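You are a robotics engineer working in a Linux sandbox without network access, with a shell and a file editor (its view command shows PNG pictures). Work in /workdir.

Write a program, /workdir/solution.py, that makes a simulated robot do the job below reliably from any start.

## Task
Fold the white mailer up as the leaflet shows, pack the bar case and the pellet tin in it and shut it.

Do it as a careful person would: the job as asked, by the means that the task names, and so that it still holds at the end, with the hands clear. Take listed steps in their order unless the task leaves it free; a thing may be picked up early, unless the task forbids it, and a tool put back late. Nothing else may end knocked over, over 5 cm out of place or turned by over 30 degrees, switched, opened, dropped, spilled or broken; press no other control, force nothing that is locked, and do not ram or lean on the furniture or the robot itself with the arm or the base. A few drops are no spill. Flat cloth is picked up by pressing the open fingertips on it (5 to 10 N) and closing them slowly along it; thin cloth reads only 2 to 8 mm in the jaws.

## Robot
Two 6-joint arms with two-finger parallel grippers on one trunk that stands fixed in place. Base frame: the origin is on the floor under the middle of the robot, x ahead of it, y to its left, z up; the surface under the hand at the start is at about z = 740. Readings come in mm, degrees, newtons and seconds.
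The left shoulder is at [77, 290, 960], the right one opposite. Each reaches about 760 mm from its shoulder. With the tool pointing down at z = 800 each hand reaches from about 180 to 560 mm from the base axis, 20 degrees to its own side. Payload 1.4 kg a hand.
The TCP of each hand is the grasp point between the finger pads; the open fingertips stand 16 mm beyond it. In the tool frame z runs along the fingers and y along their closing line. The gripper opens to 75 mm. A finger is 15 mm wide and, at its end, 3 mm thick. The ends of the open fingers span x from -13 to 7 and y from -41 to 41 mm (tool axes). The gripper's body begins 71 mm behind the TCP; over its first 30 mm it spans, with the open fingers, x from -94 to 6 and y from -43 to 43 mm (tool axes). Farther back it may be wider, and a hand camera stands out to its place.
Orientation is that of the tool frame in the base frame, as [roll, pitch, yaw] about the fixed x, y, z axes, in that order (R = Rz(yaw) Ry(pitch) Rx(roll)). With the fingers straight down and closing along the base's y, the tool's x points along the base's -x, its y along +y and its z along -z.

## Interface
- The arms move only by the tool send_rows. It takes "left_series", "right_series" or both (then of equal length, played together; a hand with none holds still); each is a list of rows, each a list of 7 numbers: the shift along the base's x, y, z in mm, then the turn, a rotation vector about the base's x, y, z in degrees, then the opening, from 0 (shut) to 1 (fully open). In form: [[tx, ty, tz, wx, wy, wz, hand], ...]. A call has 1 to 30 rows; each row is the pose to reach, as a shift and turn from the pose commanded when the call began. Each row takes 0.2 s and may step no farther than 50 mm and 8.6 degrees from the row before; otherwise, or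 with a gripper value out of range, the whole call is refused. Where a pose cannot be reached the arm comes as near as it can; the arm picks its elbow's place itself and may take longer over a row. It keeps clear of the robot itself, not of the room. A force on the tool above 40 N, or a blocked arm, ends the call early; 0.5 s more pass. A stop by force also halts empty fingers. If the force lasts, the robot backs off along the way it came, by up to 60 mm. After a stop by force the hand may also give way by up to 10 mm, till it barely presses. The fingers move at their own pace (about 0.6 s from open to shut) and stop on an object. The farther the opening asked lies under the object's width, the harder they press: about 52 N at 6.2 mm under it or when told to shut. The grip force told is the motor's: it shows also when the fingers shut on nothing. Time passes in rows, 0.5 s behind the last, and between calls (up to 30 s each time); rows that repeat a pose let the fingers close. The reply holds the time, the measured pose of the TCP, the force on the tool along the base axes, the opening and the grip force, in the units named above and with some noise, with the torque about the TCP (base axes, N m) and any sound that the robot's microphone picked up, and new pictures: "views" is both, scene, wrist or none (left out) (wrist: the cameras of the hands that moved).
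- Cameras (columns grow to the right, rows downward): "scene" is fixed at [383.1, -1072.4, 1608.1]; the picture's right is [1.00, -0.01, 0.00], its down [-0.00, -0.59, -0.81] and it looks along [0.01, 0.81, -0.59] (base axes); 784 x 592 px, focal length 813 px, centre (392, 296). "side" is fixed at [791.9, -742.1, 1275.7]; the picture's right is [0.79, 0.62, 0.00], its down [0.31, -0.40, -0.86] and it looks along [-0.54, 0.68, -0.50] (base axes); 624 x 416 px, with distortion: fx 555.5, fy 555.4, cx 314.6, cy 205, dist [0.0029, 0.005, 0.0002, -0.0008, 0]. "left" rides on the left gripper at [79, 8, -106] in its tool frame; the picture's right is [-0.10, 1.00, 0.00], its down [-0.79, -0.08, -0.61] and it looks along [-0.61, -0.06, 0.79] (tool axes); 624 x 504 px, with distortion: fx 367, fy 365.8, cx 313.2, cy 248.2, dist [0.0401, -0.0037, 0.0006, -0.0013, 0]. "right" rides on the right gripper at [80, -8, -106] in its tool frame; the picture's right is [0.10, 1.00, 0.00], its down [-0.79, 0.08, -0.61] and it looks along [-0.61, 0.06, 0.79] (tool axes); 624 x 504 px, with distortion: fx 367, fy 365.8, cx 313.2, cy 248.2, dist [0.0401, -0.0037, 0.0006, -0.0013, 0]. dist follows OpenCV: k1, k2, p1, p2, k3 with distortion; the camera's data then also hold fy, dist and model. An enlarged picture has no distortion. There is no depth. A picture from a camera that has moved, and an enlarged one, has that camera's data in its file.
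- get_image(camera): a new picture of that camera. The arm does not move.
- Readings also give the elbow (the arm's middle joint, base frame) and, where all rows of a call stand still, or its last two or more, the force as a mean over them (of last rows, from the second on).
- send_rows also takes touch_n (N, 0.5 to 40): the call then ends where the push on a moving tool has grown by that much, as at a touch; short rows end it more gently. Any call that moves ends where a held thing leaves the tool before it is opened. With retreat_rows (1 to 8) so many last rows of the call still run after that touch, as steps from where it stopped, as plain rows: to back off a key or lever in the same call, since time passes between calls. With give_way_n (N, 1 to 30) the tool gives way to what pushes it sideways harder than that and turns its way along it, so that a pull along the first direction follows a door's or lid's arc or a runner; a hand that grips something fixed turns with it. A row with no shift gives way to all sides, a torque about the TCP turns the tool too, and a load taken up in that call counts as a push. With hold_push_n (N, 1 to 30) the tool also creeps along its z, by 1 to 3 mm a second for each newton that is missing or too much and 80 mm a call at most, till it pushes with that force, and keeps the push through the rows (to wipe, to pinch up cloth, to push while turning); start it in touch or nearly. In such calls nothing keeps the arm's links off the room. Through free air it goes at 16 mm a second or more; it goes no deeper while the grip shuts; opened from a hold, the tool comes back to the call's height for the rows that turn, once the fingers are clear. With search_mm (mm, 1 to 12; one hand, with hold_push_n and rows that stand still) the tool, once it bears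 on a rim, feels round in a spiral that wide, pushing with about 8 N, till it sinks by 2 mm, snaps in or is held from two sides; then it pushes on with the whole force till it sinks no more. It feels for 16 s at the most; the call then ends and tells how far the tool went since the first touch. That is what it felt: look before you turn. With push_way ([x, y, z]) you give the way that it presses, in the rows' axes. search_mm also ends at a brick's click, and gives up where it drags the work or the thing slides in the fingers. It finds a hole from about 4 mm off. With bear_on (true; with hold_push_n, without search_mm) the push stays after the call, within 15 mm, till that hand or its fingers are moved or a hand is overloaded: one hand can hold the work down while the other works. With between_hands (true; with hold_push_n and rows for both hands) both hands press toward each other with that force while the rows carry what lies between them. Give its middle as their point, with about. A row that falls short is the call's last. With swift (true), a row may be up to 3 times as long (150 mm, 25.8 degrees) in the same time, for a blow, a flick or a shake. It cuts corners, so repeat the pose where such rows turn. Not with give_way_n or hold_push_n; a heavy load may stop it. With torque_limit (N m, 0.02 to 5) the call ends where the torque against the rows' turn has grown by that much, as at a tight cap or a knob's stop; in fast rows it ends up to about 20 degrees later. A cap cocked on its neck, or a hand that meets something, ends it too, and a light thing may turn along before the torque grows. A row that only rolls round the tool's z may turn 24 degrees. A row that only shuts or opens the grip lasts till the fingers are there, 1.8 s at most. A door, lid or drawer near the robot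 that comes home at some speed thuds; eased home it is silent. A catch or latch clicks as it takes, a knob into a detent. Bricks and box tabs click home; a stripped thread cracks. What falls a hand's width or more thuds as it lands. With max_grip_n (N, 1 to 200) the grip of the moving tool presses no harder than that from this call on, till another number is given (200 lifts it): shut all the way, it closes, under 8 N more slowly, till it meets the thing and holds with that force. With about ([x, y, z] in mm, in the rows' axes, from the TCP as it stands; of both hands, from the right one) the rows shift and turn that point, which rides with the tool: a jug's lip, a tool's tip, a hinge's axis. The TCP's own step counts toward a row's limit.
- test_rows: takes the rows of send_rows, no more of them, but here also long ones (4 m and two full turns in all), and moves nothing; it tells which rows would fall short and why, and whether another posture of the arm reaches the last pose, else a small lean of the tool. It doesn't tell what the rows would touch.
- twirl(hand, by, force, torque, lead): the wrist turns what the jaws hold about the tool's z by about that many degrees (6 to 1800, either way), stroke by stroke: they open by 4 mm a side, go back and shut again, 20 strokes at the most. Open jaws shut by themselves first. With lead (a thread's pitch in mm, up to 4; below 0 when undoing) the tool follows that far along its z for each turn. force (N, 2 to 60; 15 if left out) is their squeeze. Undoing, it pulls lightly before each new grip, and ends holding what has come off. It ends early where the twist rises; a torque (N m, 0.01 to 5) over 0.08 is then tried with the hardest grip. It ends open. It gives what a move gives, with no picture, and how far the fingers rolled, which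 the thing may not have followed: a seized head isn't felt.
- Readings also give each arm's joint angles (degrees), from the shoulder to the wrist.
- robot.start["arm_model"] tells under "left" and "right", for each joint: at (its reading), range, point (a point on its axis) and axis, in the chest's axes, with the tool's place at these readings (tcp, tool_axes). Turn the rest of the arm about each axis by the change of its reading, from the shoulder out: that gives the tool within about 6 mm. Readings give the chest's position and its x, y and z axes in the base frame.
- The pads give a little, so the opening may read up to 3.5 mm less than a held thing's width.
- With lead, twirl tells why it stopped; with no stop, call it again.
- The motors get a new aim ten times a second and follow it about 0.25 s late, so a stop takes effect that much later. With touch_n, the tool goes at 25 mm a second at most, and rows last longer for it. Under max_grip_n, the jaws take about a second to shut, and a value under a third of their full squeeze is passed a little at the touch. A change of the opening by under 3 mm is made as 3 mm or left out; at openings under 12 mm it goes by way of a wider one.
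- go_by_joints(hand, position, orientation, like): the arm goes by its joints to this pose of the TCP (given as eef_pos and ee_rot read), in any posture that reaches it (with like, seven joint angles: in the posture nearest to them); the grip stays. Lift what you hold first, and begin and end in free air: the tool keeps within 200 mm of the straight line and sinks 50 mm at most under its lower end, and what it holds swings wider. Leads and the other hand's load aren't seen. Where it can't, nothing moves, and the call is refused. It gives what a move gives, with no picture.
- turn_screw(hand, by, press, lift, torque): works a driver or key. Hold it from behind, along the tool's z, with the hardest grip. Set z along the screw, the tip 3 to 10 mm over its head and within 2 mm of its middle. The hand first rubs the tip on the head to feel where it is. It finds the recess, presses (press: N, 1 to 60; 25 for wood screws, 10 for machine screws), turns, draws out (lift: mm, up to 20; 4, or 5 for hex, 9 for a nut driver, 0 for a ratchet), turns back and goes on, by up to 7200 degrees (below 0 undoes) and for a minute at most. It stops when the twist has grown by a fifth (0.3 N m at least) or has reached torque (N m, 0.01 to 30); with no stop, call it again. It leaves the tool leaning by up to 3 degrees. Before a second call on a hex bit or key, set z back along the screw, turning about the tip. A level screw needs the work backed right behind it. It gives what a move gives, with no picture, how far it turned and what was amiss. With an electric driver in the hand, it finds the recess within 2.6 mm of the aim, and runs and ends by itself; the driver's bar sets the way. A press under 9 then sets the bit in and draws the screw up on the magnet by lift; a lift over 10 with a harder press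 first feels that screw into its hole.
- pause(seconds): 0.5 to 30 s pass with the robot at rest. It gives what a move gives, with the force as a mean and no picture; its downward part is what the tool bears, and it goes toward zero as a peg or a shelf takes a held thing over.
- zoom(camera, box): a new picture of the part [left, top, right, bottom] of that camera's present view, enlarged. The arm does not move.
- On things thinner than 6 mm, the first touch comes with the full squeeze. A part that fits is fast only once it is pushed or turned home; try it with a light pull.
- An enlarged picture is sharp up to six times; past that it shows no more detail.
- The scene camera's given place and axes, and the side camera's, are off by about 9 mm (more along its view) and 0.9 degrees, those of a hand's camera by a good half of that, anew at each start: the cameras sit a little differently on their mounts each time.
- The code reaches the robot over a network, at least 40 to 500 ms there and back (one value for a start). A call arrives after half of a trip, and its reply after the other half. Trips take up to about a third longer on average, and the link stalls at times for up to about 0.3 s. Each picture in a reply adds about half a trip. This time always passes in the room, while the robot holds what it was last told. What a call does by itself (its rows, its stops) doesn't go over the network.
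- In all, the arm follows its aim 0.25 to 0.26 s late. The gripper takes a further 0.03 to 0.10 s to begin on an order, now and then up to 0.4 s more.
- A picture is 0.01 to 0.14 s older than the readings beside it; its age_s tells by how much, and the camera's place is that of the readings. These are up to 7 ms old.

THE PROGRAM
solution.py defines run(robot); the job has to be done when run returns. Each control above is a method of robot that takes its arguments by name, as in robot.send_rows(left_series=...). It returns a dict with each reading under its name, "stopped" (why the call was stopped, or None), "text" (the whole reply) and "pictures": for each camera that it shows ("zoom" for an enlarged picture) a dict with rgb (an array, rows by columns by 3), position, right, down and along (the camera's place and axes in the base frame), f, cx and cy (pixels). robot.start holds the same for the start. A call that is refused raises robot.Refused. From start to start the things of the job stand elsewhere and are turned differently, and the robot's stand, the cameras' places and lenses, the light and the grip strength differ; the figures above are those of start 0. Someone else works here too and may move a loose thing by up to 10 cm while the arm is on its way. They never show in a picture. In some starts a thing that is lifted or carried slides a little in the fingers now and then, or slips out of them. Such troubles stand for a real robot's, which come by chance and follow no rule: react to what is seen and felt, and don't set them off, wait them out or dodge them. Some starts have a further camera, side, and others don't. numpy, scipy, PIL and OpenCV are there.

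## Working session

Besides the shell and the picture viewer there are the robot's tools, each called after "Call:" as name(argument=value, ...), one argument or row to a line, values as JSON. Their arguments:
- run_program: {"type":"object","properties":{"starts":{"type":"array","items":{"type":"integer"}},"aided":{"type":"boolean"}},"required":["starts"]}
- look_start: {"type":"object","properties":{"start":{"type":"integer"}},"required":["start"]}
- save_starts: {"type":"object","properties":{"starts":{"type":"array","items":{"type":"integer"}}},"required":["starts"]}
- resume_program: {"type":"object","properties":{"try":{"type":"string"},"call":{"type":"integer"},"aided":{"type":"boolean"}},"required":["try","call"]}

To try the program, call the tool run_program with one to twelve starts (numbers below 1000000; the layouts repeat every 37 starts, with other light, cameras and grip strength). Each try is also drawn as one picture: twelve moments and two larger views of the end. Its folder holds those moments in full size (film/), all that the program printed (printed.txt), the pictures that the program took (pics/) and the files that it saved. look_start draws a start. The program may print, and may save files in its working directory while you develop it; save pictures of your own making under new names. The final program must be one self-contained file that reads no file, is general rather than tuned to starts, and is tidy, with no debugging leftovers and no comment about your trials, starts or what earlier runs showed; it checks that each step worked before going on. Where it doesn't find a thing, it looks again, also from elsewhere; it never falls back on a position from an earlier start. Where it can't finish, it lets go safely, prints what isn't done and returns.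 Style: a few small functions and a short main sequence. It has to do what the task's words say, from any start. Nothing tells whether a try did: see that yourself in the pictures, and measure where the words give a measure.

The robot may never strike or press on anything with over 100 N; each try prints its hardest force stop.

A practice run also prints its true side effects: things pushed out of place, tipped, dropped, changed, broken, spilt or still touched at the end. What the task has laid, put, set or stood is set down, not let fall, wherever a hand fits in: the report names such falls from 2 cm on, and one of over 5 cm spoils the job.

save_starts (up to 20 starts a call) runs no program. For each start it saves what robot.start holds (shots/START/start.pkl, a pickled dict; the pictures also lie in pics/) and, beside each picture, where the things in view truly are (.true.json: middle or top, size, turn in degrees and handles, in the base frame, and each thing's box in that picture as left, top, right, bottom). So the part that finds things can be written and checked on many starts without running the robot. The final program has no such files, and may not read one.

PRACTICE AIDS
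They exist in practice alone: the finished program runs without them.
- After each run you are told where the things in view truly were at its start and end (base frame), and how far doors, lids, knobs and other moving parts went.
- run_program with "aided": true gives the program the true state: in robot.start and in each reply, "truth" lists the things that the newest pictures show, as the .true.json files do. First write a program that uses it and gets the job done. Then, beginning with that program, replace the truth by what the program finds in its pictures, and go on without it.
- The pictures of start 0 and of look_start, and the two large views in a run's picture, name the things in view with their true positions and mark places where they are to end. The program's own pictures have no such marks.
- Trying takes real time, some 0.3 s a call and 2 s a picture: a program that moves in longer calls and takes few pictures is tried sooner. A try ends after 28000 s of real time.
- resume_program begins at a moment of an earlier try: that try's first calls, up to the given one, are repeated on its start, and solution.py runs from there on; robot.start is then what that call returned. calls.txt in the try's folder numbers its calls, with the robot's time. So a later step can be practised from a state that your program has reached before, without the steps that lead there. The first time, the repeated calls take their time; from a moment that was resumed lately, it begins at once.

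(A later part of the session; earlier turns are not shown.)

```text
truly, at the end (base frame, mm): white mailer middle [375.0, 1.0, 741.0], turned -85.0 degrees; bar case middle [406.0, 0.0, 751.0], turned -85.0 degrees; pellet tin middle [359.0, -6.0, 751.0], turned -162.0 degrees; white mailer right wall top middle [384.0, -94.0, 803.0], turned to 79.0 degrees (shut 90.0, open 0.0); white mailer left wall top middle [366.0, 96.0, 803.0], turned to 81.1 degrees (shut 90.0, open 0.0); white mailer right lid wing middle [384.0, -81.0, 778.0], turned to 101.7 degrees (shut 90.0, open 0.0); white mailer left lid wing middle [369.0, 83.0, 778.0], turned to 101.7 degrees (shut 90.0, open 0.0); white mailer right outer wall middle [384.0, -97.0, 772.0], turned to 89.6 degrees (shut 90.0, open 0.0); white mailer right inner wall middle [384.0, -90.0, 774.0], turned to 100.2 degrees (shut 90.0, open 0.0); white mailer left outer wall middle [366.0, 99.0, 772.0], turned to 89.6 degrees (shut 90.0, open 0.0); white mailer left inner wall middle [367.0, 92.0, 774.0], turned to 98.1 degrees (shut 90.0, open 0.0); white mailer left back ear middle [396.0, 98.0, 770.0], turned to 89.5 degrees (shut 90.0, open 0.0); white mailer right front ear middle [354.0, -97.0, 771.0], turned to 89.5 degrees (shut 90.0, open 0.0); white mailer left front ear middle [336.0, 93.0, 771.0], turned to 89.5 degrees (shut 90.0, open 0.0); white mailer lid middle [376.0, 1.0, 800.0], turned to 91.4 degrees (shut 90.0, open 0.0); white mailer back wall middle [428.0, 6.0, 772.0], turned to 91.2 degrees (shut 90.0, open 0.0)
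truly, parts that move: white mailer right front ear turns from 90 (shut) to 0 (open) degrees: -0 at the start, -27.9 to 172 on the way, 89.5 at the end; white mailer front wall turns from 90 (shut) to 0 (open) degrees: 0 at the start, 0 to 146.5 on the way, 89.2 at the end; white mailer right outer wall turns from 90 (shut) to 0 (open) degrees: -0 at the start, -0.1 to 90.4 on the way, 89.6 at the end; white mailer right wall top turns from 90 (shut) to 0 (open) degrees: 0 at the start, 0 to 83.3 on the way, 79 at the end; white mailer right inner wall turns from 90 (shut) to 0 (open) degrees: 0 at the start, 0 to 110.2 on the way, 100.2 at the end; white mailer left inner wall turns from 90 (shut) to 0 (open) degrees: 0 at the start, 0 to 110 on the way, 98.1 at the end; white mailer left back ear turns from 90 (shut) to 0 (open) degrees: 0 at the start, -28.4 to 171.9 on the way, 89.5 at the end; white mailer left wall top turns from 90 (shut) to 0 (open) degrees: 0 at the start, 0 to 97.7 on the way, 81.1 at the end
The mailer is folded, packed and shut.

start 399: the program ran to its end; ended at 678 s after 284 calls; force stops 0; side effects: none; picture: runs/051_start399/film.png
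truly, at the start (base frame, mm): white mailer middle [295.0, -10.0, 741.0], turned -87.0 degrees; bar case middle [456.0, 367.0, 748.0], turned 36.0 degrees; white mailer inside top [299.0, -9.0, 743.0], turned -87.0 degrees; pellet tin middle [430.0, -239.0, 748.0], turned 76.0 degrees; white mailer left wall top middle [287.0, 153.0, 741.0], turned to 0.0 degrees (shut 90.0, open 0.0); white mailer left outer wall middle [289.0, 119.0, 741.0], turned to -0.0 degrees (shut 90.0, open 0.0); white mailer left inner wall middle [286.0, 186.0, 741.0], turned to 0.0 degrees (shut 90.0, open 0.0); white mailer left back ear middle [372.0, 113.0, 741.0], turned to 0.0 degrees (shut 90.0, open 0.0); white mailer left front ear middle [206.0, 105.0, 741.0], turned to -0.0 degrees (shut 90.0, open 0.0); white mailer left lid wing middle [457.0, 107.0, 741.0], turned to 0.0 degrees (shut 90.0, open 0.0); white mailer back wall middle [379.0, -6.0, 741.0], turned to -0.0 degrees (shut 90.0, open 0.0); white mailer front wall middle [210.0, -13.0, 741.0], turned to 0.0 degrees (shut 90.0, open 0.0); white mailer lid middle [462.0, -2.0, 741.0], turned to -0.0 degrees (shut 90.0, open 0.0); white mailer right inner wall middle [303.0, -206.0, 741.0], turned to 0.0 degrees (shut 90.0, open 0.0); white mailer tuck flap middle [541.0, 1.0, 741.0], turned to -0.0 degrees (shut 90.0, open 0.0); white mailer right back ear middle [383.0, -125.0, 741.0], turned to 0.0 degrees (shut 90.0, open 0.0)
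truly, at the end (base frame, mm): white mailer middle [350.0, 2.0, 741.0], turned -87.0 degrees; bar case middle [380.0, 12.0, 751.0], turned -87.0 degrees; white mailer inside top [354.0, 2.0, 743.0], turned -87.0 degrees; pellet tin middle [333.0, 1.0, 751.0], turned 68.0 degrees; white mailer right wall top middle [354.0, -93.0, 803.0], turned to 82.1 degrees (shut 90.0, open 0.0); white mailer left wall top middle [346.0, 97.0, 803.0], turned to 82.0 degrees (shut 90.0, open 0.0); white mailer right lid wing middle [355.0, -80.0, 778.0], turned to 101.7 degrees (shut 90.0, open 0.0); white mailer right outer wall middle [355.0, -97.0, 772.0], turned to 89.6 degrees (shut 90.0, open 0.0); white mailer right inner wall middle [354.0, -89.0, 773.0], turned to 97.2 degrees (shut 90.0, open 0.0); white mailer left lid wing middle [347.0, 84.0, 778.0], turned to 101.6 degrees (shut 90.0, open 0.0); white mailer left outer wall middle [346.0, 100.0, 772.0], turned to 89.6 degrees (shut 90.0, open 0.0); white mailer left inner wall middle [346.0, 93.0, 773.0], turned to 97.2 degrees (shut 90.0, open 0.0); white mailer right front ear middle [324.0, -95.0, 771.0], turned to 89.5 degrees (shut 90.0, open 0.0); white mailer right back ear middle [384.0, -92.0, 770.0], turned to 89.5 degrees (shut 90.0, open 0.0); white mailer left back ear middle [375.0, 98.0, 770.0], turned to 89.5 degrees (shut 90.0, open 0.0); white mailer left front ear middle [315.0, 96.0, 771.0], turned to 89.5 degrees (shut 90.0, open 0.0)
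truly, parts that move: white mailer left wall top turns from 90 (shut) to 0 (open) degrees: 0 at the start, 0 to 99.2 on the way, 82 at the end; white mailer left outer wall turns from 90 (shut) to 0 (open) degrees: -0 at the start, -0.1 to 90.4 on the way, 89.6 at the end; white mailer left inner wall turns from 90 (shut) to 0 (open) degrees: 0 at the start, 0 to 109.3 on the way, 97.2 at the end; white mailer left back ear turns from 90 (shut) to 0 (open) degrees: 0 at the start, -28.3 to 167.2 on the way, 89.5 at the end; white mailer left front ear turns from 90 (shut) to 0 (open) degrees: -0 at the start, -65 to 172 on the way, 89.5 at the end; white mailer left lid wing turns from 90 (shut) to 0 (open) degrees: 0 at the start, 0 to 172 on the way, 101.6 at the end; white mailer back wall turns from 90 (shut) to 0 (open) degrees: -0 at the start, -0.1 to 147.1 on the way, 91.1 at the end; white mailer front wall turns from 90 (shut) to 0 (open) degrees: 0 at the start, 0 to 156.9 on the way, 89.3 at the end
The mailer is folded, packed and shut.

start 401: the program ran to its end; ended at 704 s after 307 calls; force stops 0; side effects: none; picture: runs/051_start401/film.png
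truly, at the start (base frame, mm): white mailer middle [340.0, -176.0, 741.0], turned -5.0 degrees; bar case middle [277.0, 290.0, 748.0], turned 70.0 degrees; white mailer inside top [340.0, -172.0, 743.0], turned -5.0 degrees; pellet tin middle [487.0, -362.0, 748.0], turned -113.0 degrees; white mailer tuck flap middle [361.0, 70.0, 741.0], turned to -0.0 degrees (shut 90.0, open 0.0); white mailer left front ear middle [214.0, -249.0, 741.0], turned to -0.0 degrees (shut 90.0, open 0.0); white mailer front wall middle [333.0, -260.0, 741.0], turned to 0.0 degrees (shut 90.0, open 0.0); white mailer left lid wing middle [245.0, 0.0, 741.0], turned to 0.0 degrees (shut 90.0, open 0.0)
truly, at the end (base frame, mm): white mailer middle [345.0, -3.0, 741.0], turned -85.0 degrees; bar case middle [375.0, 1.0, 751.0], turned -85.0 degrees; white mailer inside top [349.0, -2.0, 743.0], turned -85.0 degrees; pellet tin middle [328.0, -9.0, 751.0], turned -103.0 degrees; white mailer right wall top middle [353.0, -98.0, 803.0], turned to 82.1 degrees (shut 90.0, open 0.0); white mailer left wall top middle [337.0, 92.0, 803.0], turned to 76.8 degrees (shut 90.0, open 0.0); white mailer right lid wing middle [353.0, -85.0, 778.0], turned to 101.7 degrees (shut 90.0, open 0.0); white mailer left lid wing middle [339.0, 79.0, 778.0], turned to 101.6 degrees (shut 90.0, open 0.0); white mailer right outer wall middle [354.0, -101.0, 772.0], turned to 89.6 degrees (shut 90.0, open 0.0); white mailer right inner wall middle [353.0, -94.0, 773.0], turned to 97.1 degrees (shut 90.0, open 0.0); white mailer left outer wall middle [336.0, 95.0, 772.0], turned to 89.7 degrees (shut 90.0, open 0.0); white mailer left inner wall middle [337.0, 88.0, 774.0], turned to 102.4 degrees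 (shut 90.0, open 0.0); white mailer left back ear middle [366.0, 95.0, 770.0], turned to 89.5 degrees (shut 90.0, open 0.0); white mailer right front ear middle [322.0, -100.0, 771.0], turned to 89.5 degrees (shut 90.0, open 0.0); white mailer right back ear middle [383.0, -95.0, 770.0], turned to 89.5 degrees (shut 90.0, open 0.0); white mailer left front ear middle [305.0, 89.0, 771.0], turned to 89.5 degrees (shut 90.0, open 0.0)
truly, parts that move: white mailer tuck flap turns from 90 (shut) to 0 (open) degrees: -0 at the start, -1.9 to 115.5 on the way, 88.2 at the end; white mailer left front ear turns from 90 (shut) to 0 (open) degrees: -0 at the start, -45.5 to 171.9 on the way, 89.5 at the end; white mailer front wall turns from 90 (shut) to 0 (open) degrees: 0 at the start, 0 to 151.2 on the way, 88 at the end; white mailer left lid wing turns from 90 (shut) to 0 (open) degrees: 0 at the start, 0 to 172 on the way, 101.6 at the end; white mailer lid turns from 90 (shut) to 0 (open) degrees: -0 at the start, -50.5 to 91.3 on the way, 91.3 at the end; white mailer back wall turns from 90 (shut) to 0 (open) degrees: -0 at the start, -0.1 to 145.9 on the way, 91.2 at the end; white mailer left back ear turns from 90 (shut) to 0 (open) degrees: 0 at the start, -26.4 to 171.9 on the way, 89.5 at the end; white mailer right front ear turns from 90 (shut) to 0 (open) degrees: -0 at the start, -45.5 to 172 on the way, 89.5 at the end
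The mailer is folded, packed and shut.

start 404: the program ran to its end; ended at 805 s after 346 calls; force stops 0; side effects: none; picture: runs/051_start404/film.png
truly, at the start (base frame, mm): white mailer middle [403.0, 5.0, 741.0], turned -106.0 degrees; bar case middle [349.0, 300.0, 748.0], turned 93.0 degrees; white mailer inside top [407.0, 4.0, 743.0], turned -106.0 degrees; pellet tin middle [272.0, -298.0, 748.0], turned -3.0 degrees; white mailer right front ear middle [290.0, -86.0, 741.0], turned to -0.0 degrees (shut 90.0, open 0.0); white mailer left front ear middle [356.0, 142.0, 741.0], turned to -0.0 degrees (shut 90.0, open 0.0); white mailer right outer wall middle [367.0, -119.0, 741.0], turned to -0.0 degrees (shut 90.0, open 0.0); white mailer right wall top middle [358.0, -152.0, 741.0], turned to 0.0 degrees (shut 90.0, open 0.0); white mailer right inner wall middle [348.0, -184.0, 741.0], turned to 0.0 degrees (shut 90.0, open 0.0); white mailer front wall middle [322.0, 28.0, 741.0], turned to 0.0 degrees (shut 90.0, open 0.0); white mailer left outer wall middle [438.0, 129.0, 741.0], turned to -0.0 degrees (shut 90.0, open 0.0); white mailer left wall top middle [448.0, 161.0, 741.0], turned to 0.0 degrees (shut 90.0, open 0.0); white mailer left inner wall middle [457.0, 193.0, 741.0], turned to 0.0 degrees (shut 90.0, open 0.0); white mailer right back ear middle [450.0, -132.0, 741.0], turned to 0.0 degrees (shut 90.0, open 0.0); white mailer back wall middle [484.0, -19.0, 741.0], turned to -0.0 degrees (shut 90.0, open 0.0); white mailer left back ear middle [515.0, 96.0, 741.0], turned to 0.0 degrees (shut 90.0, open 0.0)
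truly, at the end (base frame, mm): white mailer middle [376.0, 3.0, 741.0], turned -86.0 degrees; bar case middle [407.0, 3.0, 751.0], turned 94.0 degrees; white mailer inside top [380.0, 4.0, 743.0], turned -86.0 degrees; pellet tin middle [360.0, 1.0, 751.0], turned -36.0 degrees; white mailer right wall top middle [384.0, -91.0, 803.0], turned to 81.6 degrees (shut 90.0, open 0.0); white mailer left wall top middle [369.0, 98.0, 803.0], turned to 81.9 degrees (shut 90.0, open 0.0); white mailer right lid wing middle [384.0, -79.0, 778.0], turned to 101.7 degrees (shut 90.0, open 0.0); white mailer left lid wing middle [371.0, 86.0, 778.0], turned to 101.8 degrees (shut 90.0, open 0.0); white mailer right outer wall middle [384.0, -95.0, 772.0], turned to 89.6 degrees (shut 90.0, open 0.0); white mailer right inner wall middle [383.0, -88.0, 774.0], turned to 97.7 degrees (shut 90.0, open 0.0); white mailer left outer wall middle [369.0, 102.0, 772.0], turned to 89.6 degrees (shut 90.0, open 0.0); white mailer left inner wall middle [370.0, 95.0, 773.0], turned to 97.4 degrees (shut 90.0, open 0.0); white mailer left back ear middle [399.0, 101.0, 770.0], turned to 89.5 degrees (shut 90.0, open 0.0); white mailer right front ear middle [353.0, -94.0, 771.0], turned to 89.5 degrees (shut 90.0, open 0.0); white mailer right back ear middle [413.0, -89.0, 770.0], turned to 89.5 degrees (shut 90.0, open 0.0); white mailer left front ear middle [339.0, 96.0, 771.0], turned to 89.5 degrees (shut 90.0, open 0.0)
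truly, parts that move: white mailer right front ear turns from 90 (shut) to 0 (open) degrees: -0 at the start, -32 to 171.3 on the way, 89.5 at the end; white mailer left front ear turns from 90 (shut) to 0 (open) degrees: -0 at the start, -32 to 171.9 on the way, 89.5 at the end; white mailer right outer wall turns from 90 (shut) to 0 (open) degrees: -0 at the start, -0.1 to 90.4 on the way, 89.6 at the end; white mailer right wall top turns from 90 (shut) to 0 (open) degrees: 0 at the start, 0 to 97.9 on the way, 81.6 at the end; white mailer right inner wall turns from 90 (shut) to 0 (open) degrees: 0 at the start, 0 to 108.4 on the way, 97.7 at the end; white mailer front wall turns from 90 (shut) to 0 (open) degrees: 0 at the start, 0 to 147.9 on the way, 89.3 at the end; white mailer left outer wall turns from 90 (shut) to 0 (open) degrees: -0 at the start, -0 to 90.4 on the way, 89.6 at the end; white mailer left wall top turns from 90 (shut) to 0 (open) degrees: 0 at the start, 0 to 99.3 on the way, 81.9 at the end
Trying to pack the bar case, a move was stopped in row 6 (left hand): the held thing left the tool.
Trying to pack the pellet tin, a move was stopped in row 8 (right hand): the held thing left the tool.
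The mailer is folded, packed and shut.

start 405: the program ran to its end; ended at 677 s after 286 calls; force stops 1, the hardest at 40 N; side effects: none; picture: runs/051_start405/film.png
truly, at the start (base frame, mm): white mailer middle [405.0, 5.0, 741.0], turned 168.0 degrees; bar case middle [276.0, 263.0, 748.0], turned -176.0 degrees; white mailer inside top [404.0, 1.0, 743.0], turned 168.0 degrees; pellet tin middle [465.0, -329.0, 748.0], turned -151.0 degrees; white mailer right front ear middle [305.0, 111.0, 741.0], turned to -0.0 degrees (shut 90.0, open 0.0); white mailer right outer wall middle [278.0, 32.0, 741.0], turned to -0.0 degrees (shut 90.0, open 0.0); white mailer right wall top middle [245.0, 39.0, 741.0], turned to 0.0 degrees (shut 90.0, open 0.0); white mailer front wall middle [422.0, 88.0, 741.0], turned to 0.0 degrees (shut 90.0, open 0.0); white mailer right inner wall middle [213.0, 46.0, 741.0], turned to 0.0 degrees (shut 90.0, open 0.0); white mailer right back ear middle [271.0, -52.0, 741.0], turned to 0.0 degrees (shut 90.0, open 0.0); white mailer back wall middle [387.0, -78.0, 741.0], turned to -0.0 degrees (shut 90.0, open 0.0); white mailer left front ear middle [538.0, 62.0, 741.0], turned to -0.0 degrees (shut 90.0, open 0.0); white mailer right lid wing middle [263.0, -136.0, 741.0], turned to 0.0 degrees (shut 90.0, open 0.0); white mailer left outer wall middle [531.0, -21.0, 741.0], turned to -0.0 degrees (shut 90.0, open 0.0); white mailer tuck flap middle [354.0, -236.0, 741.0], turned to -0.0 degrees (shut 90.0, open 0.0); white mailer lid middle [370.0, -159.0, 741.0], turned to -0.0 degrees (shut 90.0, open 0.0)
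truly, at the end (base frame, mm): white mailer middle [365.0, 12.0, 741.0], turned -85.0 degrees; bar case middle [396.0, 14.0, 751.0], turned 95.0 degrees; white mailer inside top [369.0, 12.0, 743.0], turned -85.0 degrees; pellet tin middle [348.0, 9.0, 751.0], turned -141.0 degrees; white mailer right wall top middle [373.0, -83.0, 803.0], turned to 80.7 degrees (shut 90.0, open 0.0); white mailer left wall top middle [358.0, 107.0, 803.0], turned to 80.7 degrees (shut 90.0, open 0.0); white mailer right lid wing middle [373.0, -70.0, 778.0], turned to 101.6 degrees (shut 90.0, open 0.0); white mailer right outer wall middle [373.0, -86.0, 772.0], turned to 89.6 degrees (shut 90.0, open 0.0); white mailer right inner wall middle [373.0, -79.0, 774.0], turned to 98.5 degrees (shut 90.0, open 0.0); white mailer left lid wing middle [360.0, 94.0, 778.0], turned to 101.7 degrees (shut 90.0, open 0.0); white mailer left outer wall middle [357.0, 110.0, 772.0], turned to 89.6 degrees (shut 90.0, open 0.0); white mailer left inner wall middle [358.0, 103.0, 774.0], turned to 98.6 degrees (shut 90.0, open 0.0); white mailer right back ear middle [402.0, -81.0, 770.0], turned to 89.5 degrees (shut 90.0, open 0.0); white mailer right front ear middle [342.0, -85.0, 771.0], turned to 89.5 degrees (shut 90.0, open 0.0); white mailer left back ear middle [387.0, 109.0, 770.0], turned to 89.5 degrees (shut 90.0, open 0.0); white mailer left front ear middle [327.0, 104.0, 771.0], turned to 89.5 degrees (shut 90.0, open 0.0)
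truly, parts that move: white mailer right front ear turns from 90 (shut) to 0 (open) degrees: -0 at the start, -27.9 to 172 on the way, 89.5 at the end; white mailer right outer wall turns from 90 (shut) to 0 (open) degrees: -0 at the start, -0.1 to 90.4 on the way, 89.6 at the end; white mailer right wall top turns from 90 (shut) to 0 (open) degrees: 0 at the start, 0 to 97.8 on the way, 80.7 at the end; white mailer front wall turns from 90 (shut) to 0 (open) degrees: 0 at the start, 0 to 147 on the way, 89.3 at the end; white mailer right inner wall turns from 90 (shut) to 0 (open) degrees: 0 at the start, 0 to 107.3 on the way, 98.5 at the end; white mailer right back ear turns from 90 (shut) to 0 (open) degrees: 0 at the start, -27.9 to 170.6 on the way, 89.5 at the end; white mailer back wall turns from 90 (shut) to 0 (open) degrees: -0 at the start, -0.2 to 147 on the way, 91.1 at the end; white mailer left front ear turns from 90 (shut) to 0 (open) degrees: -0 at the start, -27.9 to 172 on the way, 89.5 at the end
The mailer is folded, packed and shut.
```

```bash
cd /workdir; md5sum solution.py final_v3.py; python3 -m py_compile solution.py && echo ok; wc -l solution.py; ls runs | tail -15; grep -n "open(\|pickle\|truth\|imwrite\|\.save(" solution.py
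```

```text
967f416eb78385381c2fee1a4166ad1d  solution.py
967f416eb78385381c2fee1a4166ad1d  final_v3.py
ok
1587 solution.py
050_start1018
050_start1029
050_start1035
050_start239
050_start5
051_start370
051_start374
051_start380
051_start383
051_start391
051_start398
051_start399
051_start401
051_start404
051_start405
1507:def while_open(step):
1555:    in_reach = while_open(Step('bring the box back within reach', face_box, (), {}, faced(35, 8)))
```

View /workdir/runs/051_start404/film.png

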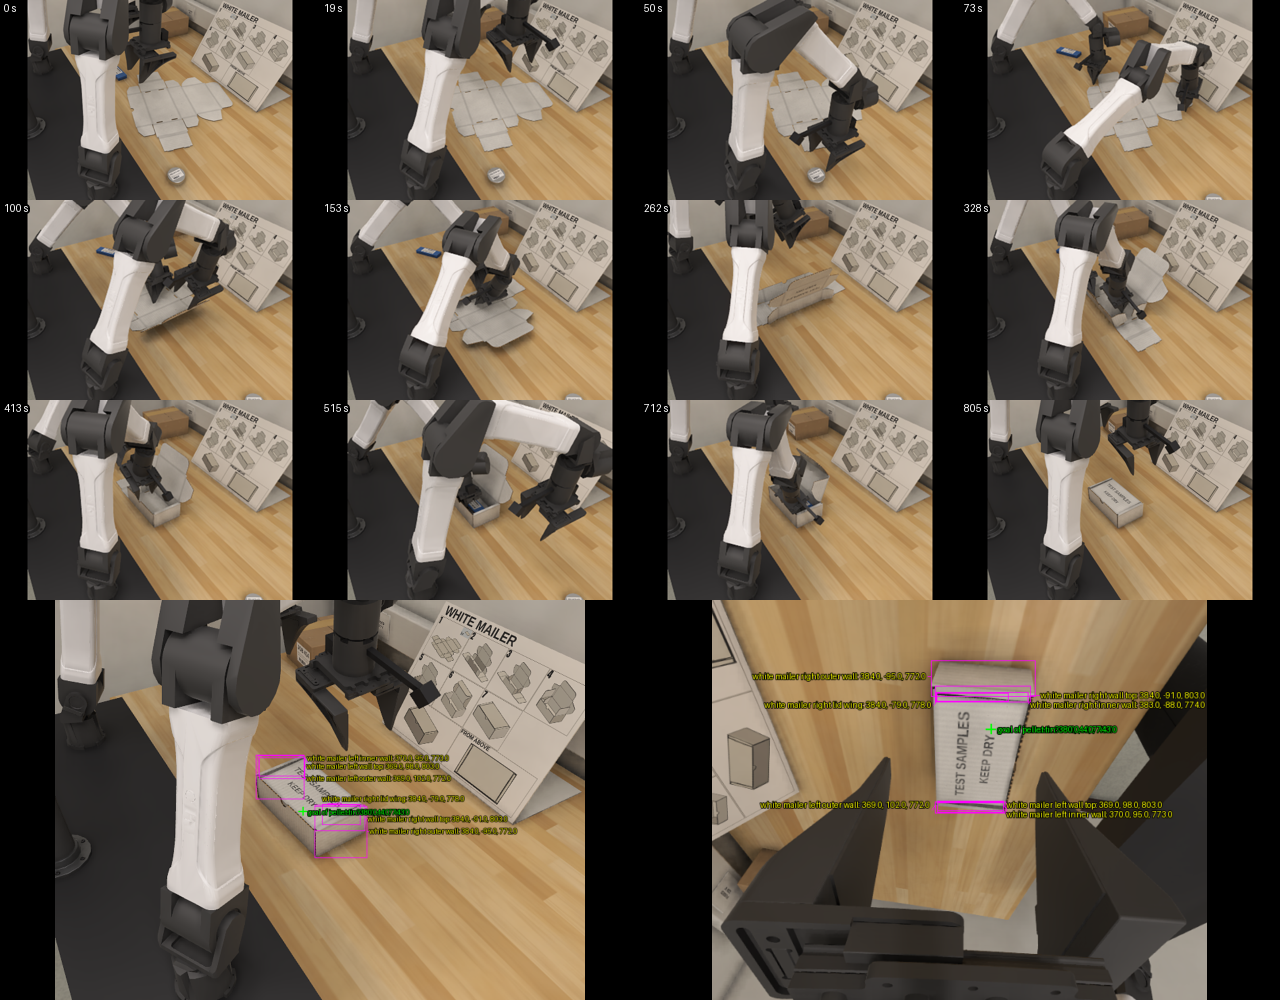

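View /workdir/runs/051_start405/film.png

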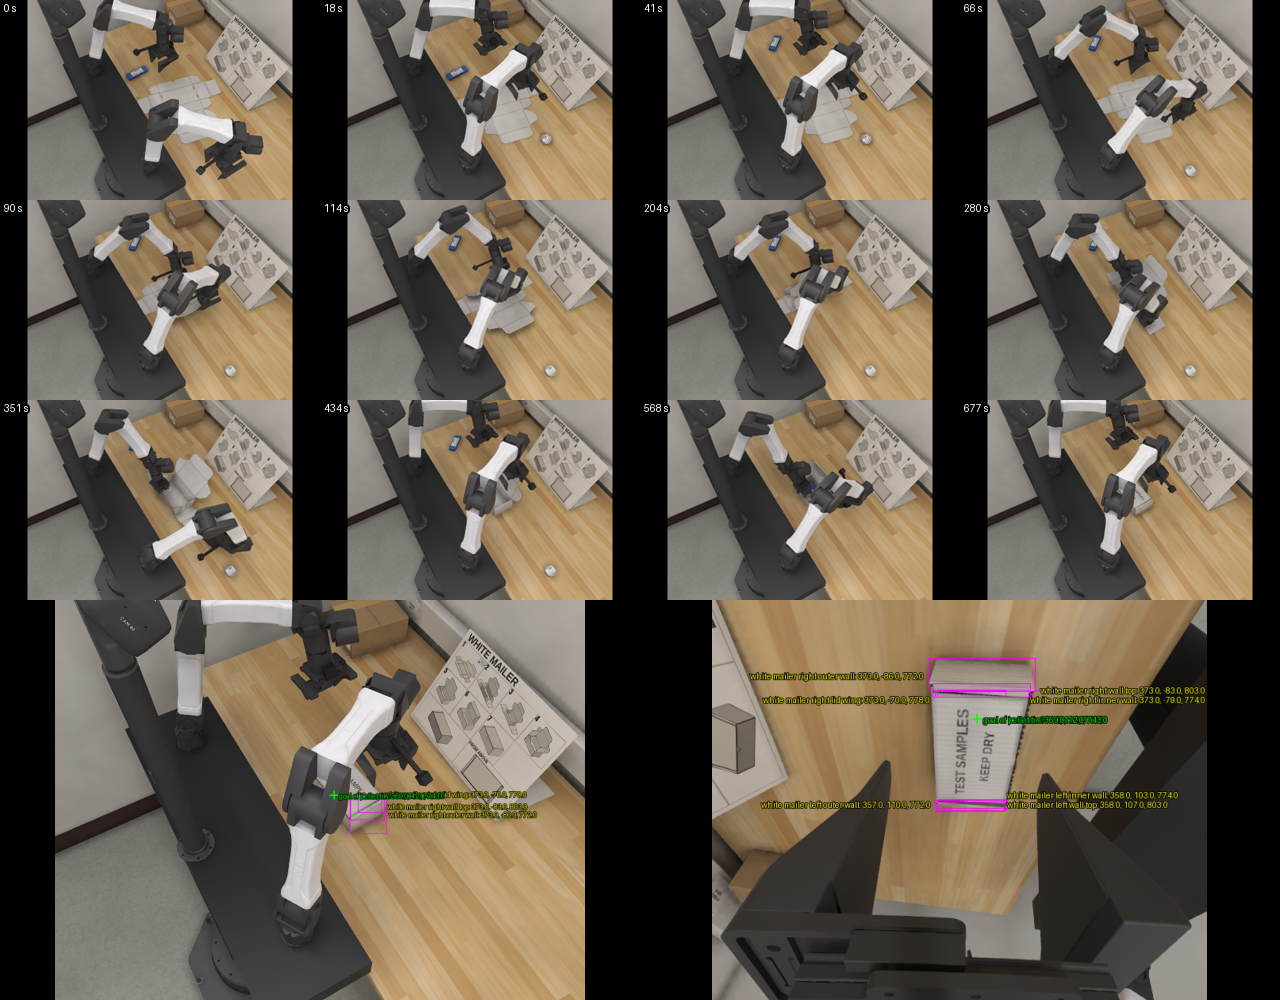

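View /workdir/runs/051_start401/film.png

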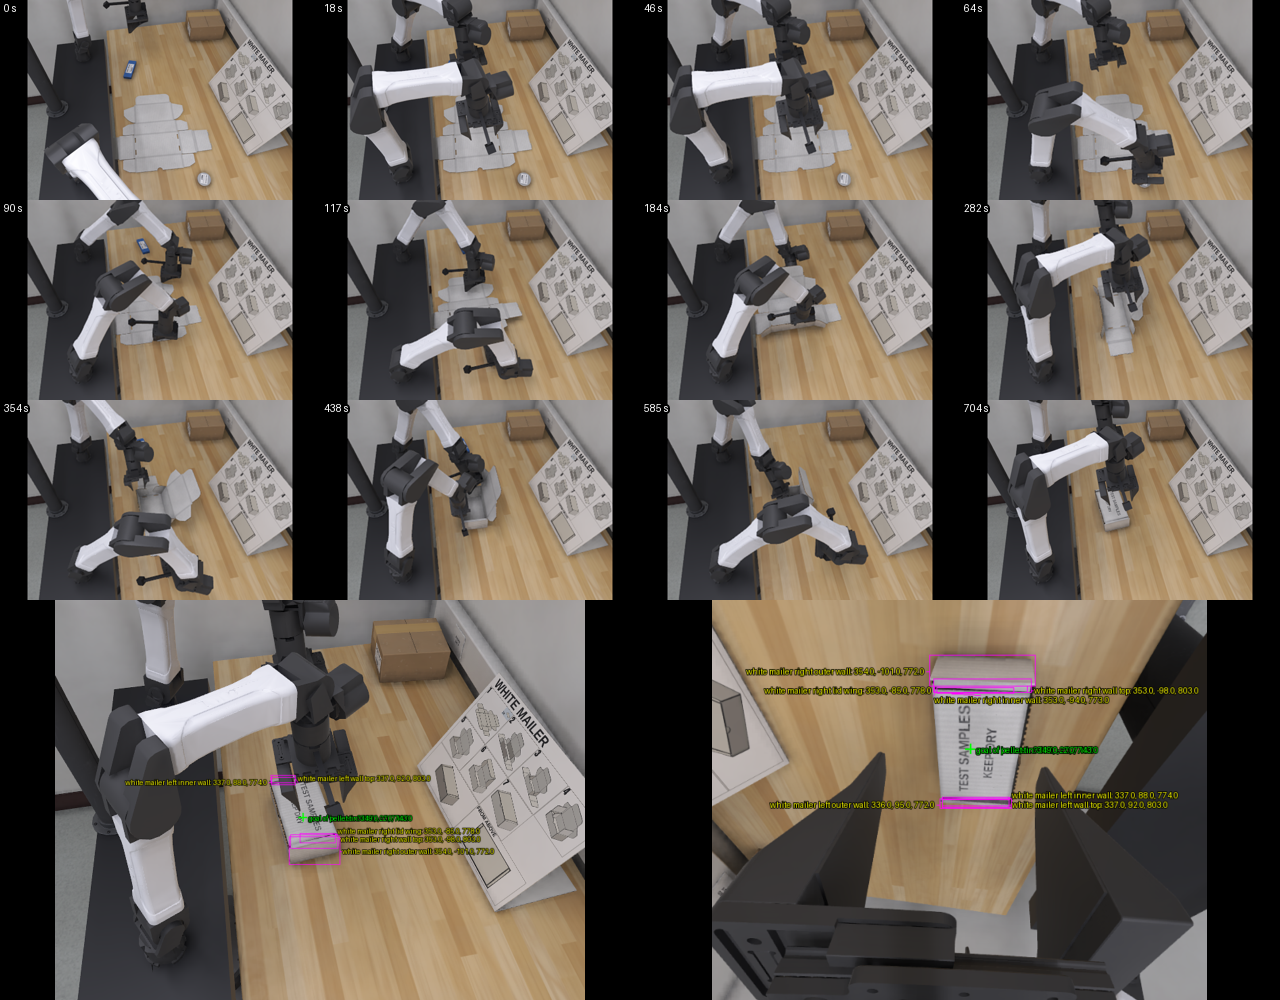

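```bash
cd /workdir/runs; for d in 051_*; do echo "== $d"; tail -n 6 $d/printed.txt; done; ls 051_start405; grep -n -i "force\|stopp" 051_start405/calls.txt | head
```

```text
== 051_start370
The mailer is folded, packed and shut.
== 051_start374
The mailer is folded, packed and shut.
== 051_start380
The mailer is folded, packed and shut.
== 051_start383
The mailer is folded, packed and shut.
== 051_start391
The mailer is folded, packed and shut.
== 051_start398
The mailer is folded, packed and shut.
== 051_start399
The mailer is folded, packed and shut.
== 051_start401
The mailer is folded, packed and shut.
== 051_start404
Trying to pack the bar case, a move was stopped in row 6 (left hand): the held thing left the tool.
Trying to pack the pellet tin, a move was stopped in row 8 (right hand): the held thing left the tool.
The mailer is folded, packed and shut.
== 051_start405
The mailer is folded, packed and shut.
calls.txt
film
film.png
pics
printed.txt
solution.py
```

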